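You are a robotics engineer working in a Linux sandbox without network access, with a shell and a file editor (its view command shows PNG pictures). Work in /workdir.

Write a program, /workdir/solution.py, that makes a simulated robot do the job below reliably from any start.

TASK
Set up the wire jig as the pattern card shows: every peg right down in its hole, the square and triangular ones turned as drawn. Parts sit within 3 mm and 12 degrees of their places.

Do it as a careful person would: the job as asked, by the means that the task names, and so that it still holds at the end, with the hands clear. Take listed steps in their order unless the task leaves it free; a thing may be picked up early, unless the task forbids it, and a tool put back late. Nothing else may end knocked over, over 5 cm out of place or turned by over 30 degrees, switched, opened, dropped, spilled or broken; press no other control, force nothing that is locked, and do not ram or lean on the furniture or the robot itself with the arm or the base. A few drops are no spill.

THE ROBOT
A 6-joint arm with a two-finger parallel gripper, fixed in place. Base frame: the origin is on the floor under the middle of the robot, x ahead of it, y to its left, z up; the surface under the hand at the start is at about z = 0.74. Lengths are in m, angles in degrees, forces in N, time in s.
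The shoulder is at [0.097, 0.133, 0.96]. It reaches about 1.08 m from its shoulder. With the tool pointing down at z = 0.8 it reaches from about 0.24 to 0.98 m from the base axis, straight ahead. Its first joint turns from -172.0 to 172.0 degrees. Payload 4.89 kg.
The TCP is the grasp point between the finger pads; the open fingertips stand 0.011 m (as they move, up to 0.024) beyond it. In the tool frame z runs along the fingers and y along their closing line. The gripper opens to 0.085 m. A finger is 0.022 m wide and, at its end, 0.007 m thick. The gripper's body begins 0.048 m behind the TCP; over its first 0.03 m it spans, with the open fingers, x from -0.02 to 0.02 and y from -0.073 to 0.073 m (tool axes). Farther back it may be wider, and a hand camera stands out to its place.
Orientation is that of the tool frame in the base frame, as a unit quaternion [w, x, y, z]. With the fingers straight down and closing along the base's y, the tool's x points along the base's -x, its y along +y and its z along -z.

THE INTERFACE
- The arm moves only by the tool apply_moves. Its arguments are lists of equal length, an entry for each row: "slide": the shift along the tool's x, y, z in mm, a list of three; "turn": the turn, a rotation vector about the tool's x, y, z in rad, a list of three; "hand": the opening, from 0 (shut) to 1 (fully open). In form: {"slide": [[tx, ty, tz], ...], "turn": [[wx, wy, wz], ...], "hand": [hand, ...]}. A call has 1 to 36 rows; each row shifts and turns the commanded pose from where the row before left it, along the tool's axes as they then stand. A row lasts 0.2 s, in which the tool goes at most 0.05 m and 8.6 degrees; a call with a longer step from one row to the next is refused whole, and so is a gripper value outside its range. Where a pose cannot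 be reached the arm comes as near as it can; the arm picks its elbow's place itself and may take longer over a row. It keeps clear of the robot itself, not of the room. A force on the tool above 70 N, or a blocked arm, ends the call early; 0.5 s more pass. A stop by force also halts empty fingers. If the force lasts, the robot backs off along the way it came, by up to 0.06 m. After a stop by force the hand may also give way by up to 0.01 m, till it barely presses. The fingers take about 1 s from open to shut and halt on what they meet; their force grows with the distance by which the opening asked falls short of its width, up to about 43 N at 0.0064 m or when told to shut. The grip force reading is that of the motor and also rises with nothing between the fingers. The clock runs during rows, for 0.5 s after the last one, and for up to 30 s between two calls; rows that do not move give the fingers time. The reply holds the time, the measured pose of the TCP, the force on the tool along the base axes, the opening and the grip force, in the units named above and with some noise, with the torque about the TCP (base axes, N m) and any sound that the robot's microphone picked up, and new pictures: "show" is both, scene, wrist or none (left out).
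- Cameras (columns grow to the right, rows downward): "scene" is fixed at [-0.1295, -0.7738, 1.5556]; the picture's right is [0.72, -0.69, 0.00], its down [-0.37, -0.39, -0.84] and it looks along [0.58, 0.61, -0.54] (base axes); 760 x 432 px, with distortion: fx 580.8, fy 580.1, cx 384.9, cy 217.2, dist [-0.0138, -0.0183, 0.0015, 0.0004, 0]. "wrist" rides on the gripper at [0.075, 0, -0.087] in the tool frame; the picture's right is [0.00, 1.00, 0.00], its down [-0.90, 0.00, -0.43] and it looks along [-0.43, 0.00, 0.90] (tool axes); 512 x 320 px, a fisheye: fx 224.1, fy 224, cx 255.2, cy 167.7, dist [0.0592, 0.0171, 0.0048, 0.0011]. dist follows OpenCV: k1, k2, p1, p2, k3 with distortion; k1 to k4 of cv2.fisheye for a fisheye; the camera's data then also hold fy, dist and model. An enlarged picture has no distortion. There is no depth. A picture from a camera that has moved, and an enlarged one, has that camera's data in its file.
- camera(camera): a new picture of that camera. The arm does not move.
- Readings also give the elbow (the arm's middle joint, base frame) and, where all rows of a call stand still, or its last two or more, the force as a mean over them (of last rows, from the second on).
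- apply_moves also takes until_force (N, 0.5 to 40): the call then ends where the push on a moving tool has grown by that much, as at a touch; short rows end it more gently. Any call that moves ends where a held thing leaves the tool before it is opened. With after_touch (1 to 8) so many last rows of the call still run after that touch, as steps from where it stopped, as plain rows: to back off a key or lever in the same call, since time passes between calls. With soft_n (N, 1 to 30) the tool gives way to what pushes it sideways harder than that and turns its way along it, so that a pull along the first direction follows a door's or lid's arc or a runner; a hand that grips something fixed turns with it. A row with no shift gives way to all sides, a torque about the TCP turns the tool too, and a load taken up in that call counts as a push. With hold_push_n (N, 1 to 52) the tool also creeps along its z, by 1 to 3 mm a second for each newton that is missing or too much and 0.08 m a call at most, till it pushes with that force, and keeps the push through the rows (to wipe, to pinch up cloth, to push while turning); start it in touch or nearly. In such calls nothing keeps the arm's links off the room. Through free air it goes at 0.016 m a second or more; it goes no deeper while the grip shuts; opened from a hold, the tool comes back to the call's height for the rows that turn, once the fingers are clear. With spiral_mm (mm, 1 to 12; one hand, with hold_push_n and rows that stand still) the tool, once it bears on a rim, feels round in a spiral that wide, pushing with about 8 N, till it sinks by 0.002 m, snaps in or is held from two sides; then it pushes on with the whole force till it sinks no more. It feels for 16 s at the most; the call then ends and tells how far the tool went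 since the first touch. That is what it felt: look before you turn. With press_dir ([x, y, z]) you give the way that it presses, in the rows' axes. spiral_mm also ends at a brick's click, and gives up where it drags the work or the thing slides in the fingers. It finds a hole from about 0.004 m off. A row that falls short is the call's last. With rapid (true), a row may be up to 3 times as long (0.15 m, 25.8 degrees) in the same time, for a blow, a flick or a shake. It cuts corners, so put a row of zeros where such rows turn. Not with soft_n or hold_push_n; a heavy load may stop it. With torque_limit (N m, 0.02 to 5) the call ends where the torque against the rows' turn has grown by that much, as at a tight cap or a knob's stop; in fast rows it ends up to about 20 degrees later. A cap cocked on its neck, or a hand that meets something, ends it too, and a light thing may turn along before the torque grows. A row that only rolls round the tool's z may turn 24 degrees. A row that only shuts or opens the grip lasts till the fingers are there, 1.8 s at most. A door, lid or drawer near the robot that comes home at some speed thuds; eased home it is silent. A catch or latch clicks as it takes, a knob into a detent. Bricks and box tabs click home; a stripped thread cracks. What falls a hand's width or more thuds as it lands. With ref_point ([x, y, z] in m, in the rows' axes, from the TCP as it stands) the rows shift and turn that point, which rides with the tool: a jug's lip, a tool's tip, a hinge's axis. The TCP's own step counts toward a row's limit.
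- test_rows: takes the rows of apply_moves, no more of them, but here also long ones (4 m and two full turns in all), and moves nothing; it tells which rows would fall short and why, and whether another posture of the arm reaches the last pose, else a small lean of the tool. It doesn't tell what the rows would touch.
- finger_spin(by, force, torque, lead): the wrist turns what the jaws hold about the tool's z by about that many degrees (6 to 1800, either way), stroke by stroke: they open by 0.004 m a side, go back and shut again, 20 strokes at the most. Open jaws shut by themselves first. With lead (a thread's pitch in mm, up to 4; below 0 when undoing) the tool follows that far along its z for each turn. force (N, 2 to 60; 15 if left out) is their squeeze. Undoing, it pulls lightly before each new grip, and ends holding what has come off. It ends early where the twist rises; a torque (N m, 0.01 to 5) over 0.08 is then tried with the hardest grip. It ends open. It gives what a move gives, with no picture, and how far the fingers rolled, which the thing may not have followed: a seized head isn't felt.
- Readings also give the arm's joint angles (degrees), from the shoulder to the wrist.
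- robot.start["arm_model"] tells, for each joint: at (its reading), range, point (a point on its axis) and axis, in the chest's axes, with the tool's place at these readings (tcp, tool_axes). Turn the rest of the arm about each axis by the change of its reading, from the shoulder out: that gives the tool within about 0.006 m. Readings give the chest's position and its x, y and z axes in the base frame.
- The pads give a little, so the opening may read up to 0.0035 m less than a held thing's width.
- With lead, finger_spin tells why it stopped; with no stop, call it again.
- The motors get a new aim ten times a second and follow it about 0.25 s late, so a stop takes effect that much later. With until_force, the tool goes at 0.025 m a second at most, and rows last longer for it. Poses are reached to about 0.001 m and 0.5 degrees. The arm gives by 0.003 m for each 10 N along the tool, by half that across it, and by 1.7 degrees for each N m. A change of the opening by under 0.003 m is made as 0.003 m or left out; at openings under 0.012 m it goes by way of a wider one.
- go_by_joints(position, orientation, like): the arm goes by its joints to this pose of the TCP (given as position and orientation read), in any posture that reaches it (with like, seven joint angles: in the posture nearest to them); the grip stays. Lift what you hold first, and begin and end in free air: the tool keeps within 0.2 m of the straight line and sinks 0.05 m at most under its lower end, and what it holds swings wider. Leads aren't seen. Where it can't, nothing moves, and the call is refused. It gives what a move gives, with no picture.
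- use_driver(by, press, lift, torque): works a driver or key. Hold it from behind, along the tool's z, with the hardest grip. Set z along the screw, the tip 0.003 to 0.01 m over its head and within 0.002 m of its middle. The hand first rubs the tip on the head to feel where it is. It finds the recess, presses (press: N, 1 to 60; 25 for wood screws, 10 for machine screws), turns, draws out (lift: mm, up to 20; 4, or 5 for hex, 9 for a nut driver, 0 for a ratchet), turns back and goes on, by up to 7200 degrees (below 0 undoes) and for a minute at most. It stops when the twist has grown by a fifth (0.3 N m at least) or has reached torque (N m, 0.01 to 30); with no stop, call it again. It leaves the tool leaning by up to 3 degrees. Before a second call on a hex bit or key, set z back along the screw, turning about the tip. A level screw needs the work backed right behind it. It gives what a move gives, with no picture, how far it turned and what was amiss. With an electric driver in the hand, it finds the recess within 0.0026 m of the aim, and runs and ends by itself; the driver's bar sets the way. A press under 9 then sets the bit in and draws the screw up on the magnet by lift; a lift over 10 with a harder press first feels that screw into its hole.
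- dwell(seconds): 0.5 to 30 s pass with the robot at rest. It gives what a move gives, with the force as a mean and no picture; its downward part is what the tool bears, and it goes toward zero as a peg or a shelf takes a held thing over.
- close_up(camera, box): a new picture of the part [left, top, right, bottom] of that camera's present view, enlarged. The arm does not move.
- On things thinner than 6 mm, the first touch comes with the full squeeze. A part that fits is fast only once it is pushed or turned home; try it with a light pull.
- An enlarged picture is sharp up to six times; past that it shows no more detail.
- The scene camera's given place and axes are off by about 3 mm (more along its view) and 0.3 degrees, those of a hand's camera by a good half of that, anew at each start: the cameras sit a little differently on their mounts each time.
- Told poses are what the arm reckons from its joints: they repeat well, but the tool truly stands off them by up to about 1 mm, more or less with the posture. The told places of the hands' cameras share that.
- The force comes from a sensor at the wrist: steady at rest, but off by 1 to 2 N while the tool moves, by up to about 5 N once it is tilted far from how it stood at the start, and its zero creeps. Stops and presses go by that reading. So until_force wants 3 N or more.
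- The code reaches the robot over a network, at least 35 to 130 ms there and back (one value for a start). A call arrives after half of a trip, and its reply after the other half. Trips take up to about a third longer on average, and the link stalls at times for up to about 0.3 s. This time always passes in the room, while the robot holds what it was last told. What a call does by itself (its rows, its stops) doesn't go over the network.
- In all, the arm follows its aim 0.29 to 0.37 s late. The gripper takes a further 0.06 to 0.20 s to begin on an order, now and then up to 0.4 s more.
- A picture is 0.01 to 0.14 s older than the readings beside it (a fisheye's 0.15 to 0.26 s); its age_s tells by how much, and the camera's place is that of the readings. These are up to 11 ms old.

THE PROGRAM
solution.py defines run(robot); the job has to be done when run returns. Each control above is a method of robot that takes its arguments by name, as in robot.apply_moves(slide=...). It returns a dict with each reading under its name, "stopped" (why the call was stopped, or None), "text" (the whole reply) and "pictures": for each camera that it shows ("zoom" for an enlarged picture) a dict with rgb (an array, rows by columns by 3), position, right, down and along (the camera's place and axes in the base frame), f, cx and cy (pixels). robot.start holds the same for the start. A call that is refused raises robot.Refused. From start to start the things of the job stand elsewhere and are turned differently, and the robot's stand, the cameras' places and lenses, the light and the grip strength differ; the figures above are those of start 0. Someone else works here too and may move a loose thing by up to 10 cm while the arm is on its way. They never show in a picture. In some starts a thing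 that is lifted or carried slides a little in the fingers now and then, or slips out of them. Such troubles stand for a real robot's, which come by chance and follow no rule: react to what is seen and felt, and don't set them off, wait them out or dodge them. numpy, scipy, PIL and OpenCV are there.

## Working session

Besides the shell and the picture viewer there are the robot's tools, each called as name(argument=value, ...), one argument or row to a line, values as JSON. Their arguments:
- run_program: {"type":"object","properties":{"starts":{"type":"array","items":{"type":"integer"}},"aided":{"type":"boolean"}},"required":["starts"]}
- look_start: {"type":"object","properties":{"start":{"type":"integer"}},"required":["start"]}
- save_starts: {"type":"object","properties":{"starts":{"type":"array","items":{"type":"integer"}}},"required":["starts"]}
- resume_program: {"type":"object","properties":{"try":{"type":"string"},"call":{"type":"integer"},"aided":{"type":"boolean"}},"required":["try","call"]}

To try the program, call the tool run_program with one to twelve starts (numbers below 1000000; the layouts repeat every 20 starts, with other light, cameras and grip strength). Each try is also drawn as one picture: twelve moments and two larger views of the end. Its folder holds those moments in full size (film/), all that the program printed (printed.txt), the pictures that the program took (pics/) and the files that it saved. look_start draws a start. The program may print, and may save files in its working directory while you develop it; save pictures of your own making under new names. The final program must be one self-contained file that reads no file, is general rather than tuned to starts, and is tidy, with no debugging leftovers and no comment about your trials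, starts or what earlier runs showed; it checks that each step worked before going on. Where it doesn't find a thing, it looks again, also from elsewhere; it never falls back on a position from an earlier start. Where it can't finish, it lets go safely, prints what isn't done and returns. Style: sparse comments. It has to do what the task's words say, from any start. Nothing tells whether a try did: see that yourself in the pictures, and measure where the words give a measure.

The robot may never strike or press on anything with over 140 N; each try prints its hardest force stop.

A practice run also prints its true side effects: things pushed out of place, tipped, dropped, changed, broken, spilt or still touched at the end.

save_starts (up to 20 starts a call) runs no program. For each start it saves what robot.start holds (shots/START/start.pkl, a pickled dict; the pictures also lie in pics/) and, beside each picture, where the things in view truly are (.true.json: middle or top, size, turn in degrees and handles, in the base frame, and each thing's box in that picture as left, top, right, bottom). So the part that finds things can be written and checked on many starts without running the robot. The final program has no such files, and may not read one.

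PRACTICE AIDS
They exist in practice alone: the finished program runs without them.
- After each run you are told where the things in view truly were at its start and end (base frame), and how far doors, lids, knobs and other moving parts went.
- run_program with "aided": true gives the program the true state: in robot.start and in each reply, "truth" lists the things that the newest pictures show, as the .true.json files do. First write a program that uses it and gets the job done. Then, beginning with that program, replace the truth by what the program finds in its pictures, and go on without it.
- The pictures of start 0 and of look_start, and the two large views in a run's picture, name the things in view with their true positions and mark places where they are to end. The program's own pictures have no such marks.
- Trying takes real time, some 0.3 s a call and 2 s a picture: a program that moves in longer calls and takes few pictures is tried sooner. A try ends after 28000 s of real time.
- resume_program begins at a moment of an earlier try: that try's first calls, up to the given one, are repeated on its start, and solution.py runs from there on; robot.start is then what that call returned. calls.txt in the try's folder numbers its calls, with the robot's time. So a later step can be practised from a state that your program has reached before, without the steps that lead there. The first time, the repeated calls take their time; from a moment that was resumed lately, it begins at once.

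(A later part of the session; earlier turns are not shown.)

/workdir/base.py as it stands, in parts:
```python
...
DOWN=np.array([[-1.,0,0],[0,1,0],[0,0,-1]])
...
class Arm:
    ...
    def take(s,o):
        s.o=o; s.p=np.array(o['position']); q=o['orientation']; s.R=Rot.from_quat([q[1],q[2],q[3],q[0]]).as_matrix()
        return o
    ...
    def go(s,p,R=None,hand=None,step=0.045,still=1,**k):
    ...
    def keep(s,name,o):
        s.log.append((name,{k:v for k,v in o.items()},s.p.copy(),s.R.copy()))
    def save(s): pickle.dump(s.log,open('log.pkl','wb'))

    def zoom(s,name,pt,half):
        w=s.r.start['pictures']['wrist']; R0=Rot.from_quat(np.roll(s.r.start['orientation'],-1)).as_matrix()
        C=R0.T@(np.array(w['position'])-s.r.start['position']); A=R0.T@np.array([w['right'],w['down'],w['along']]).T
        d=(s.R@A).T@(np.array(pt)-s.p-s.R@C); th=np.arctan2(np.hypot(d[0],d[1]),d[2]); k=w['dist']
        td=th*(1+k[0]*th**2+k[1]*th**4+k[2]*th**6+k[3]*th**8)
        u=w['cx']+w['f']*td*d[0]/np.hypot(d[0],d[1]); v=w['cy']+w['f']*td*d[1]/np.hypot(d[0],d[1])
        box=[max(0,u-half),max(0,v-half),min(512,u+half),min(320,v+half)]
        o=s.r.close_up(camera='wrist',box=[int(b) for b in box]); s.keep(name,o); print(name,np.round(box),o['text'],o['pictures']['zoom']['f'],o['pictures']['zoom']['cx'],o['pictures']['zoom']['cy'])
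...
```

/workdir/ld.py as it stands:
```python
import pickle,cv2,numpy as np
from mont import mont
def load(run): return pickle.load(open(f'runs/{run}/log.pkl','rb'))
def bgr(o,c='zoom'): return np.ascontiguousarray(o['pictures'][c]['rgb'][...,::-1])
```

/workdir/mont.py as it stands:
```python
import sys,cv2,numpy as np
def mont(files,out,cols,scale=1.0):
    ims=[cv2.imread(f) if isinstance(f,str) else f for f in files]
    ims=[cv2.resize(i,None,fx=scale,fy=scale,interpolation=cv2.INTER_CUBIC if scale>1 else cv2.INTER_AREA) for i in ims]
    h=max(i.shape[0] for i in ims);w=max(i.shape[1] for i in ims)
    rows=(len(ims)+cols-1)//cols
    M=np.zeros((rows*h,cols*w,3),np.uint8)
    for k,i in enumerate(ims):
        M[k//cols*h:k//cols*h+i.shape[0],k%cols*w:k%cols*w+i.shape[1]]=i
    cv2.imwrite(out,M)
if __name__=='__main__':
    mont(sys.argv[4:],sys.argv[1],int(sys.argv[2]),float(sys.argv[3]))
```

View /workdir/v/a.png

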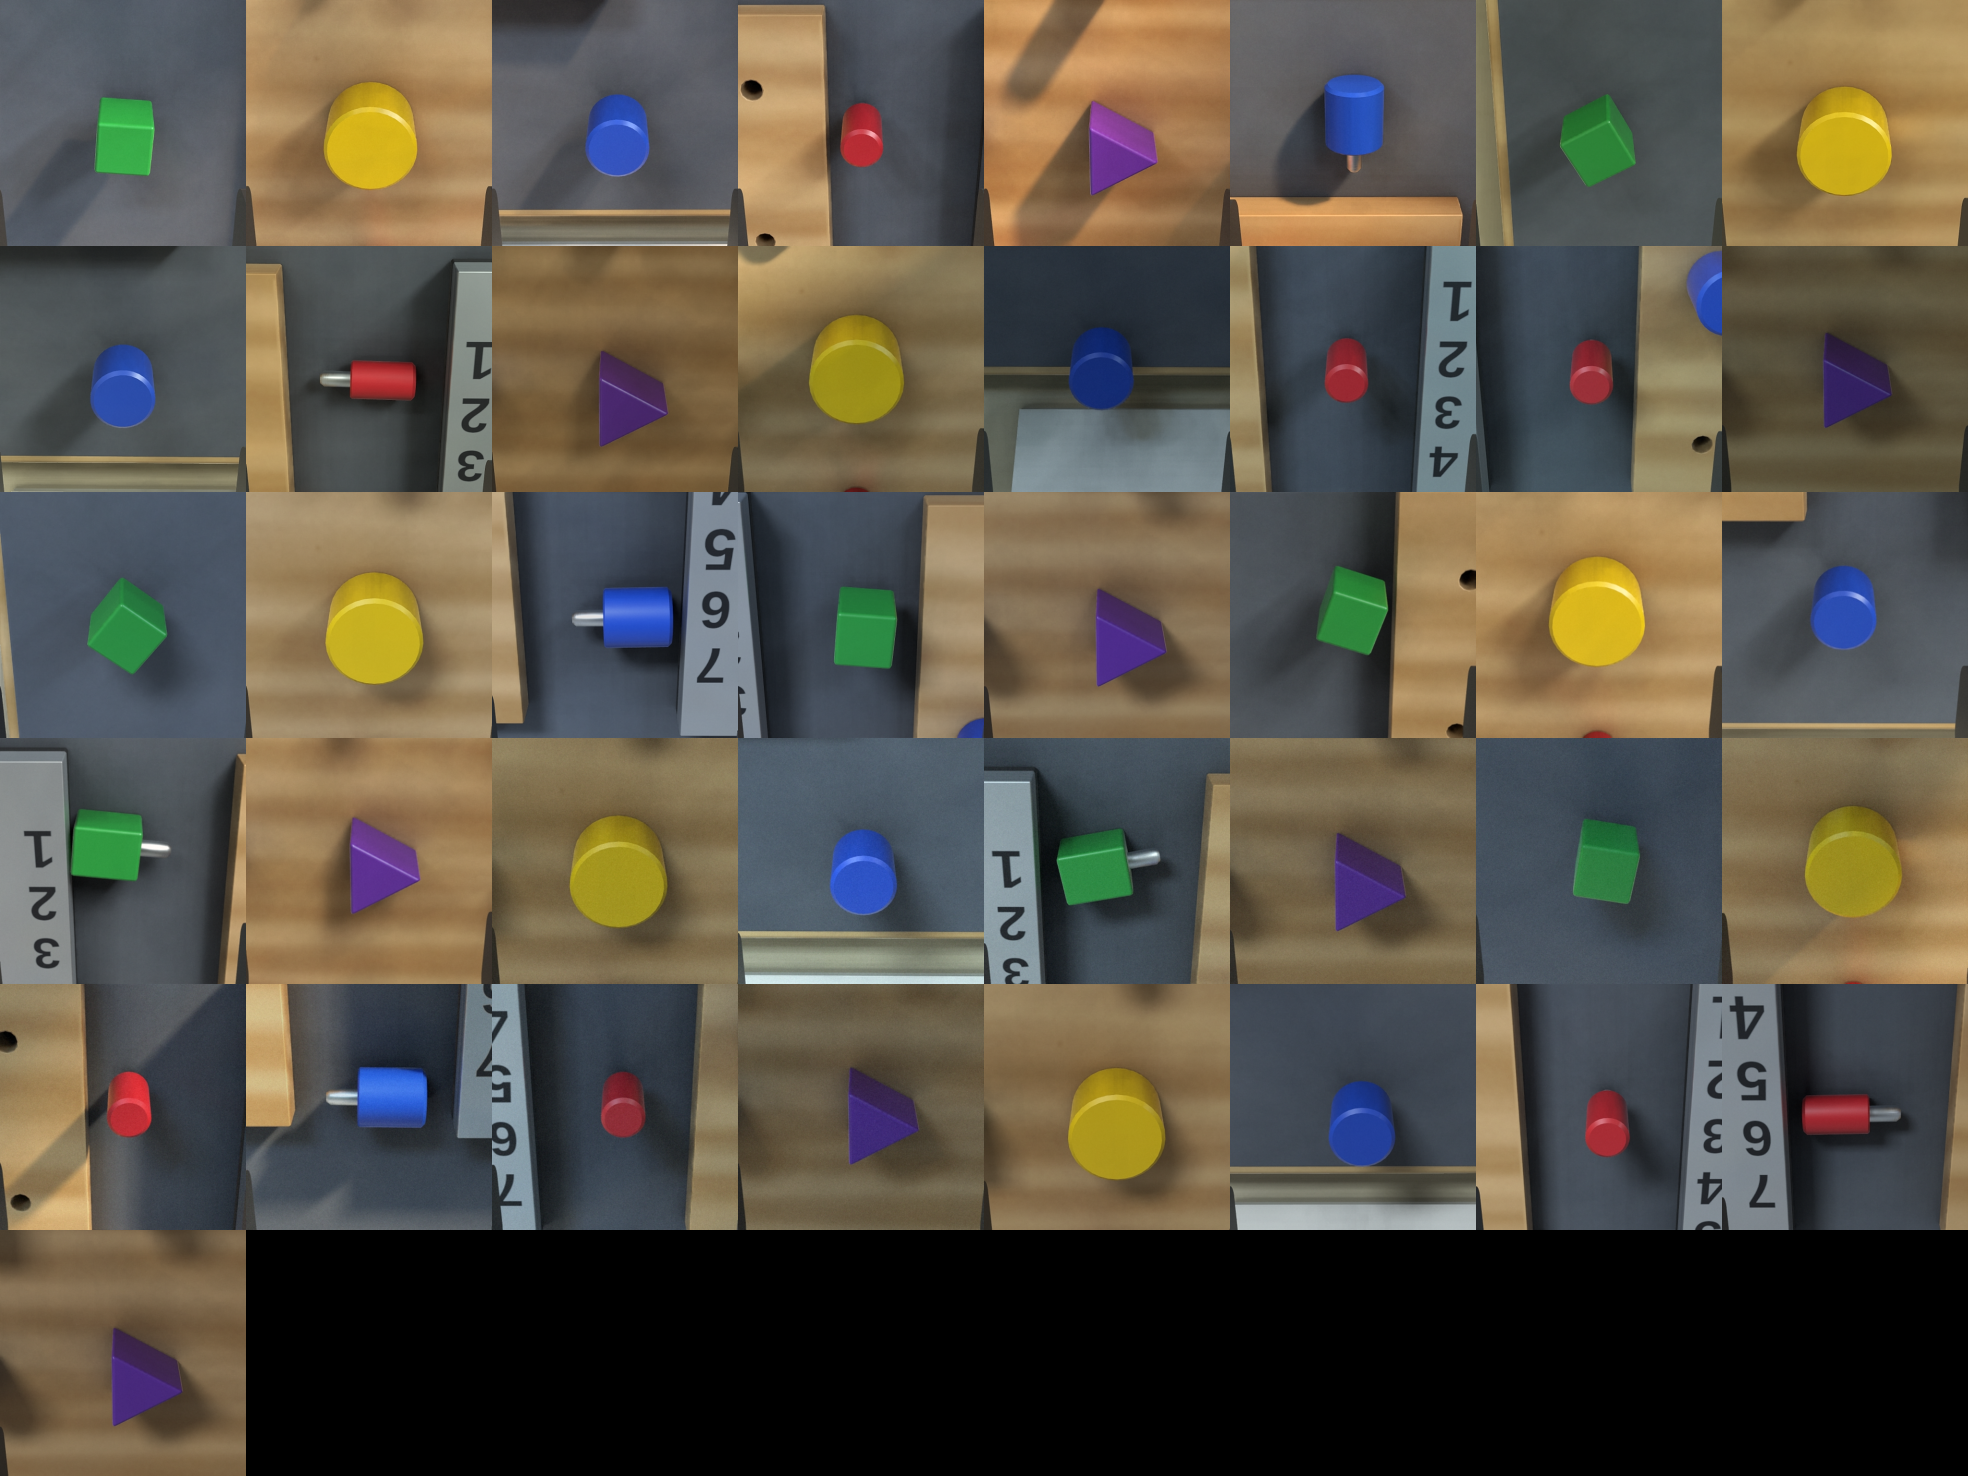

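View /workdir/v/b.png

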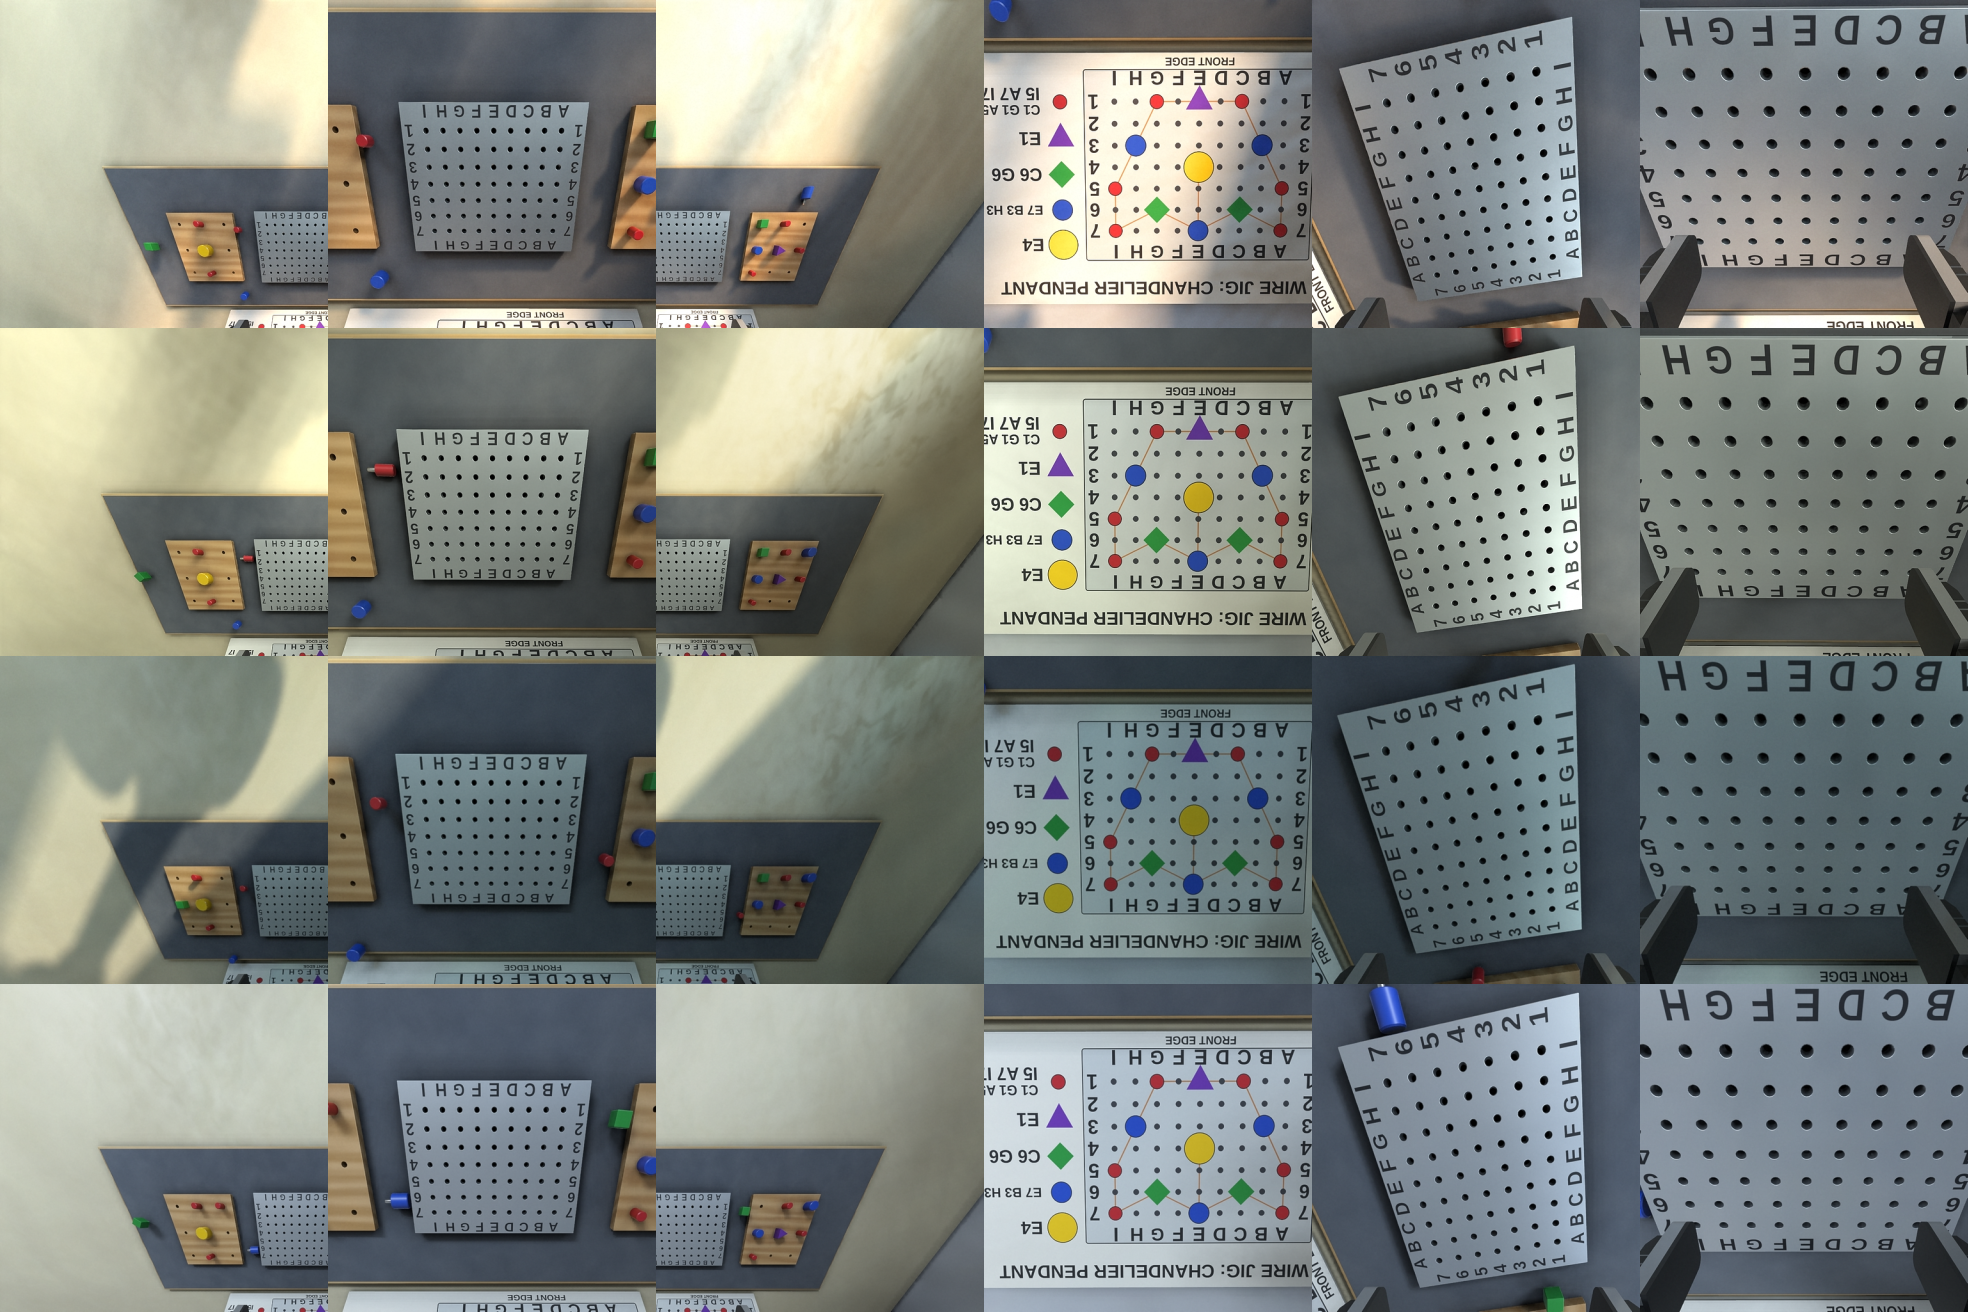

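```bash
cd /workdir; cat base.py > solution.py; cat >> solution.py <<'E'
def run(robot):
    a=Arm(robot); t0=time.time()
    sc=robot.start['pictures']['scene']; C=np.array(sc['position'])
    P=np.array([0.56,0.1,0.98]); ray=(P+[0,0,0.04]-C); ray/=np.linalg.norm(ray)
    z=np.array([0,0,-1.]); z-=ray*(z@ray); z/=np.linalg.norm(z)
    def sz(name,pt,half):
        d=np.array([sc['right'],sc['down'],sc['along']])@(pt-C); u=sc['cx']+sc['f']*d[0]/d[2]; v=sc['cy']+sc['f']*d[1]/d[2]
        a.keep(name,robot.close_up(camera='scene',box=[int(max(0,u-half)),int(max(0,v-half)),int(u+half),int(v+half)]))
    y=-ray; R=np.array([np.cross(y,z),y,z]).T
    a.go(P,R,hand=0.25,still=4); sz('side',P-z*0.08,130); sz('side',P-z*0.02,50)
    x=-ray; R=np.array([x,np.cross(z,x),z]).T
    a.go(P,R,still=3); sz('front',P-z*0.08,130); sz('front',P-z*0.02,60)
    a.go(P,R,hand=0.5,still=3); sz('front',P-z*0.02,60)
    a.go(P,R,hand=1,still=3); sz('front',P-z*0.02,70)
    a.go([0.675,0.01,0.9],DOWN,hand=0.3)
    for tu in ([0,0,1.5],[0,0,3.1],[0,0,-3.1],[0,1.4,0]):
        o=robot.test_rows(slide=[[0,0,10],[0,0,10]],turn=[tu,[0,0,0]],hand=[0.3,0.3]); print(o)
    o=robot.test_rows(slide=[[-600,0,10]],turn=[[0,0,0]],hand=[0.3]); print(o)
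    # spiral
    for (px,py),(dx,dy) in [((0.62,0.23),(0.0015,0.0)),((0.675,0.28),(-0.002,0.002))]:
        a.go([px,py,0.83],DOWN,hand=0.3)
        a.go([px,py,0.793],DOWN); a.go([px,py,0.793],DOWN,hand=0,still=0)
        a.go([px,py,0.83],DOWN,still=0)
        x,y=0.675+dx+(px>0.65)*0.036,0.01+dy
        a.go([x,y,0.83],DOWN,still=0)
        a.go([x,y,0.809],DOWN,still=0)
        o=a.go([x,y,0.796],DOWN,still=0,until_force=5,step=0.003); print(o['text'])
        o=a.take(robot.apply_moves(slide=[[0,0,0]]*2,turn=[[0,0,0]]*2,hand=[0,0],hold_push_n=10,spiral_mm=4)); print(o['text'])
        a.zoom('in',a.p-[0,0,0.02],45)
        o=a.take(robot.apply_moves(slide=[[0,0,0]]*2,turn=[[0,0,0]]*2,hand=[0.25,0.25])); print(o['text'])
        a.cp=a.p.copy(); a.cR=a.R.copy()
        a.go([x,y,0.83],DOWN,hand=0.25)
    a.save(); print(time.time()-t0)
E
```

```text
(no output)
```

run_program(
  starts=[17],
)

```text
start 17: the program ran to its end; ended at 48 s after 38 calls; force stops 0; side effects: none; picture: runs/005_start17/film.png
truly, at the start (base frame, m): large round peg middle [0.675, -0.21, 0.769], turned -90.0 degrees; medium round peg middle [0.675, 0.18, 0.769], turned -90.0 degrees; medium round peg middle [0.776, -0.163, 0.761], turned -83.0 degrees; medium round peg middle [0.62, 0.28, 0.769], turned -90.0 degrees; square peg middle [0.62, 0.18, 0.769], turned -45.0 degrees; square peg middle [0.683, -0.329, 0.767], turned 156.0 degrees; triangular peg middle [0.672, 0.229, 0.769], turned -60.0 degrees; small round peg middle [0.648, -0.112, 0.758], turned 2.0 degrees; small round peg middle [0.73, 0.18, 0.769], turned -90.0 degrees; small round peg middle [0.62, -0.21, 0.769], turned -90.0 degrees; small round peg middle [0.62, 0.23, 0.769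], turned -90.0 degrees; small round peg middle [0.73, -0.21, 0.769], turned -90.0 degrees; small round peg middle [0.675, 0.28, 0.769], turned -90.0 degrees; steel peg plate middle [0.675, 0.01, 0.76], turned -90.0 degrees; grey project board middle [0.675, 0.01, 0.752], turned -90.0 degrees
truly, at the end (base frame, m): large round peg middle [0.675, -0.21, 0.769], turned -90.0 degrees; medium round peg middle [0.675, 0.18, 0.769], turned -90.0 degrees; medium round peg middle [0.776, -0.163, 0.761], turned -83.0 degrees; medium round peg middle [0.62, 0.28, 0.769], turned -90.0 degrees; square peg middle [0.62, 0.18, 0.769], turned -45.0 degrees; square peg middle [0.683, -0.329, 0.767], turned 156.0 degrees; triangular peg middle [0.672, 0.229, 0.769], turned -60.0 degrees; small round peg middle [0.648, -0.112, 0.758], turned 2.0 degrees; small round peg middle [0.73, 0.18, 0.769], turned -90.0 degrees; small round peg middle [0.62, -0.21, 0.769], turned -90.0 degrees; small round peg middle [0.675, 0.01, 0.773], turned -90.0 degrees; small round peg middle [0.73, -0.21, 0.769], turned -90.0 degrees; small round peg middle [0.711, 0.01, 0.773], turned -90.0 degrees; steel peg plate middle [0.675, 0.01, 0.76], turned -90.0 degrees; grey project board middle [0.675, 0.01, 0.752], turned -90.0 degrees; pattern card middle [0.947, 0.01, 0.873], turned -90.0 degrees
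 ] None [0.0, 0.2, 0.4] 0.012 30.3 34.0
go [0.675 0.28  0.83 ] -> [ 0.   0.  -0.7] [-0.23  0.11 -0.11] None [0.0, 0.6, -0.6] 0.012 31.0 34.9
go [0.709 0.012 0.83 ] -> [ 1.2 -0.2 -0.3] [-0.23  0.11 -0.11] None [0.2, 0.2, -0.1] 0.012 30.9 37.0
go [0.709 0.012 0.809] -> [ 0.5 -0.3 -0.5] [-0.23  0.11  0.  ] None [0.1, 0.3, -0.1] 0.012 30.2 37.9
go [0.709 0.012 0.796] -> [ 0.2 -0.1  9.8] [-0.23  0.11 -0.11] stopped in row 4: the force on the tool changed by as much as was asked; the commanded pose now lies on the row's line, as far along as the tool got [0.3, -0.1, 0.7] 0.012 30.7 39.3
time_s: 39.3
position: [0.7092, 0.0119, 0.8058]
orientation: [-0.001, 0.001, 1.0, -0.002]
ft_force: [0.3, -0.1, 0.7]
wrist_torque: [0.01, 0.03, 0.01]
finger_gap: 0.012
gripper_force: 30.7
joint angles: [-10.8, 34.9, 0.0, 96.8, 131.6, 90.2, -10.7]
elbow: [0.3, -0.039, 1.3081]
joints allow a turn about the tool's z of: [180.0, -160.0]
chest position: [0.0001, 0.0, 0.9602]
chest axes: [[1.0, 0.0, 0.0], [0.0, 1.0, 0.0], [0.0, 0.0, 1.0]]
stopped in row 4: the force on the tool changed by as much as was asked; the commanded pose now lies on the row's line, as far along as the tool got
time_s: 44.7
position: [0.7116, 0.0109, 0.7963]
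orientation: [0.002, 0.001, 1.0, -0.003]
ft_force: [0.4, 0.0, 1.7]
mean force: [0.12, 0.23, 7.11]
wrist_torque: [0.0, -0.01, 0.01]
finger_gap: 0.012
gripper_force: 31.0
joint angles: [-10.8, 35.9, 0.0, 96.9, 133.1, 90.3, -10.7]
elbow: [0.306, -0.0399, 1.3039]
joints allow a turn about the tool's z of: [180.0, -160.0]
the tool went since the first touch: [0.0019, -0.001, -0.0095]
chest position: [0.0001, 0.0, 0.9602]
chest axes: [[1.0, 0.0, 0.0], [0.0, 1.0, 0.0], [0.0, 0.0, 1.0]]
stopped in row 2: it sank and bears again, or is held from two sides; the commanded pose is now the measured one
in [209. 160. 299. 250.] 5.42 times; it has an f, cx and cy of its own 1214.8 262.9 42.7
time_s: 46.5
position: [0.7116, 0.0109, 0.7962]
orientation: [0.002, 0.001, 1.0, -0.003]
ft_force: [0.0, -0.2, 0.3]
mean force: [-0.02, -0.01, 0.34]
wrist_torque: [0.02, 0.01, 0.01]
finger_gap: 0.0216
gripper_force: 0.1
joint angles: [-10.8, 35.9, 0.0, 96.9, 133.1, 90.3, -10.7]
elbow: [0.306, -0.0399, 1.3039]
joints allow a turn about the tool's z of: [180.0, -160.0]
chest position: [0.0001, 0.0, 0.9602]
chest axes: [[1.0, 0.0, 0.0], [0.0, 1.0, 0.0], [0.0, 0.0, 1.0]]
go [0.709 0.012 0.83 ] -> [-0.3  0.5  0.1] [ 0.11  0.11 -0.11] None [0.1, 0.0, -0.5] 0.0216 0.0 47.6
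102.39840531349182
```

```bash
cd /workdir; grep -n -v -E "^(chest|elbow|joint|wrist_t|gripper_f|orient)" runs/005_start17/printed.txt | cut -c1-700 | head -50; python3 - <<'E'
from ld import *
L=load('005_start17')
ims=[]
for n,o,p,R in L[:6]:
    z=o['pictures']['zoom']; im=bgr(o)
    im=(255*(im/255.)**0.55).astype(np.uint8); K=2
    im=cv2.resize(im,None,fx=K,fy=K,interpolation=cv2.INTER_CUBIC)
    A=np.array([z['right'],z['down'],z['along']])
    def pr(q):
        d=A@(p+R@(np.array(q)/1000)-z['position']); return (int(K*(z['cx']+z['f']*d[0]/d[2])),int(K*(z['cy']+z['f']*d[1]/d[2])))
    big=z['f']<1600; st=20 if big else 10
    for u in range(-120,121,st):
        a,b=([u,0,-280],[u,0,40]) if n=='side' else ([0,u,-280],[0,u,40])
        cv2.line(im,pr(a),pr(b),(0,0,255) if u==0 else (0,255,255),1)
        q=pr([u,0,30] if n=='side' else [0,u,30]); cv2.putText(im,str(u),q,0,0.45,(255,0,0),1)
    for w in range(-280,41,st):
        a,b=([-120,0,w],[120,0,w]) if n=='side' else ([0,-120,w],[0,120,w])
        cv2.line(im,pr(a),pr(b),(0,0,255) if w==0 else (0,255,255),1)
        e=100 if big else 50
        q=pr([-e,0,w] if n=='side' else [0,-e,w]); cv2.putText(im,str(w),q,0,0.45,(255,0,0),1)
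    ims.append(im)
mont(ims[:2],'v/a.png',2); mont(ims[2:],'v/b.png',2)
E
```

```text
1:go [0.56 0.1  0.98] -> [-0.1 -0.4  0.4] [ 0.08  0.09 -0.05] None [-0.4, -1.4, -1.4] 0.0211 0.0 2.9
2:go [0.56 0.1  0.98] -> [ 0.  -0.4  0.5] [-0.19 -0.1   0.11] None [-0.7, -0.6, -1.5] 0.0211 0.1 6.7
3:go [0.56 0.1  0.98] -> [ 0.1 -0.4  0.5] [-0.19 -0.1   0.11] None [-0.6, -0.5, -1.4] 0.042 0.0 8.8
4:go [0.56 0.1  0.98] -> [ 0.1 -0.4  0.5] [-0.19 -0.1   0.11] None [-0.7, -0.5, -1.4] 0.0852 0.0 11.1
5:go [0.675 0.01  0.9  ] -> [-0.4 -0.4 -0.1] [0.   0.34 0.  ] None [0.1, 0.0, -0.2] 0.0257 0.2 13.7
6:{'stopped': None, 'text': 'every row is in reach', 'every row is in reach': '', 'pictures': {}}
7:{'stopped': None, 'text': 'every row is in reach', 'every row is in reach': '', 'pictures': {}}
8:{'stopped': None, 'text': 'would fall short: row 1, 2 (row 1: joint 6 at its end (1 is at the shoulder); short by 0.001 m and 13.0 degrees; another posture of the arm reaches the last pose)', 'would fall short': 'row 1, 2 (row 1: joint 6 at its end (1 is at the shoulder); short by 0.001 m and 13.0 degrees; another posture of the arm reaches the last pose)', 'pictures': {}}
9:{'stopped': None, 'text': 'would fall short: row 1 (row 1: joint 3 at its end (1 is at the shoulder); short by 0.001 m and 5.0 degrees; no clear posture reaches the last pose from here; it does with the tool turned by [4.0, -21.0, -21.0] degrees about the base axes)', 'would fall short': 'row 1 (row 1: joint 3 at its end (1 is at the shoulder); short by 0.001 m and 5.0 degrees; no clear posture reaches the last pose from here; it does with the tool turned by [4.0, -21.0, -21.0] degrees about the base axes)', 'pictures': {}}
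10:{'stopped': None, 'text': 'would fall short: row 1 (row 1: joint 3 at its end (1 is at the shoulder); short by 0.307 m and 0.0 degrees; no clear posture reaches the last pose from here)', 'would fall short': 'row 1 (row 1: joint 3 at its end (1 is at the shoulder); short by 0.307 m and 0.0 degrees; no clear posture reaches the last pose from here)', 'pictures': {}}
11:go [0.62 0.23 0.83] -> [-0.3  0.3  0.4] [0.11 0.   0.  ] None [0.4, -0.1, -0.3] 0.0257 0.1 16.1
12:go [0.62  0.23  0.793] -> [-0.1  0.3  0.1] [0.11 0.   0.  ] None [-0.1, -0.1, -0.2] 0.0257 0.1 17.2
13:go [0.62  0.23  0.793] -> [-0.1  0.3  0.2] [0.11 0.   0.  ] None [0.0, -0.2, -0.3] 0.012 30.7 18.7
14:go [0.62 0.23 0.83] -> [-0.1  0.  -0.2] [ 0.11  0.   -0.11] None [0.2, 0.2, -0.4] 0.012 30.7 19.6
15:go [0.6765 0.01   0.83  ] -> [-1.1 -0.6 -0.1] [0.11 0.   0.  ] None [0.1, 0.3, 0.0] 0.012 30.5 21.5
16:go [0.6765 0.01   0.809 ] -> [-0.4 -0.8  0.2] [0.11 0.   0.  ] None [0.3, 0.0, -0.1] 0.012 30.5 22.4
17:go [0.6765 0.01   0.796 ] -> [-0.7 -0.4  9.9] [0.11 0.   0.  ] stopped in row 3: the force on the tool changed by as much as was asked; the commanded pose now lies on the row's line, as far along as the tool got [0.0, 0.2, 0.2] 0.012 30.9 23.6
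18:time_s: 23.6
19:position: [0.6758, 0.0096, 0.8059]
21:ft_force: [0.0, 0.2, 0.2]
23:finger_gap: 0.012
30:stopped in row 3: the force on the tool changed by as much as was asked; the commanded pose now lies on the row's line, as far along as the tool got
31:time_s: 26.6
32:position: [0.6748, 0.0102, 0.7972]
34:ft_force: [0.2, 0.6, 1.5]
35:mean force: [-1.42, 1.37, 6.28]
37:finger_gap: 0.012
42:the tool went since the first touch: [-0.0009, 0.0003, -0.0084]
45:stopped in row 2: it sank and bears again, or is held from two sides; the commanded pose is now the measured one
46:in [209. 161. 299. 251.] 5.42 times; it has an f, cx and cy of its own 1214.8 268.7 42.4
47:time_s: 28.1
48:position: [0.6748, 0.0102, 0.7972]
50:ft_force: [-0.2, 0.2, 0.3]
51:mean force: [0.07, 0.33, 0.48]
53:finger_gap: 0.0216
60:go [0.6765 0.01   0.83  ] -> [-0.2 -0.1  0.2] [-0.23  0.11  0.  ] None [0.2, 0.0, -0.5] 0.0216 0.0 29.2
61:go [0.675 0.28  0.83 ] -> [ 0.2  0.2 -1.3] [-0.23  0.11  0.  ] None [0.3, 0.2, 0.0] 0.0257 0.1 31.5
62:go [0.675 0.28  0.793] -> [ 0.5  0.  -0.7] [-0.23  0.11  0.  ] None [0.2, -0.1, 0.2] 0.0257 0.0 32.7
63:go [0.675 0.28  0.793] -> [ 0.5  0.  -0.6] [-0.11  0.11  0.  ] None [0.0, 0.2, 0.4] 0.012 30.3 34.0
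64:go [0.675 0.28  0.83 ] -> [ 0.   0.  -0.7] [-0.23  0.11 -0.11] None [0.0, 0.6, -0.6] 0.012 31.0 34.9
65:go [0.709 0.012 0.83 ] -> [ 1.2 -0.2 -0.3] [-0.23  0.11 -0.11] None [0.2, 0.2, -0.1] 0.012 30.9 37.0
66:go [0.709 0.012 0.809] -> [ 0.5 -0.3 -0.5] [-0.23  0.11  0.  ] None [0.1, 0.3, -0.1] 0.012 30.2 37.9
67:go [0.709 0.012 0.796] -> [ 0.2 -0.1  9.8] [-0.23  0.11 -0.11] stopped in row 4: the force on the tool changed by as much as was asked; the commanded pose now lies on the row's line, as far along as the tool got [0.3, -0.1, 0.7] 0.012 30.7 39.3
68:time_s: 39.3
69:position: [0.7092, 0.0119, 0.8058]
71:ft_force: [0.3, -0.1, 0.7]
73:finger_gap: 0.012
80:stopped in row 4: the force on the tool changed by as much as was asked; the commanded pose now lies on the row's line, as far along as the tool got
81:time_s: 44.7
82:position: [0.7116, 0.0109, 0.7963]
```

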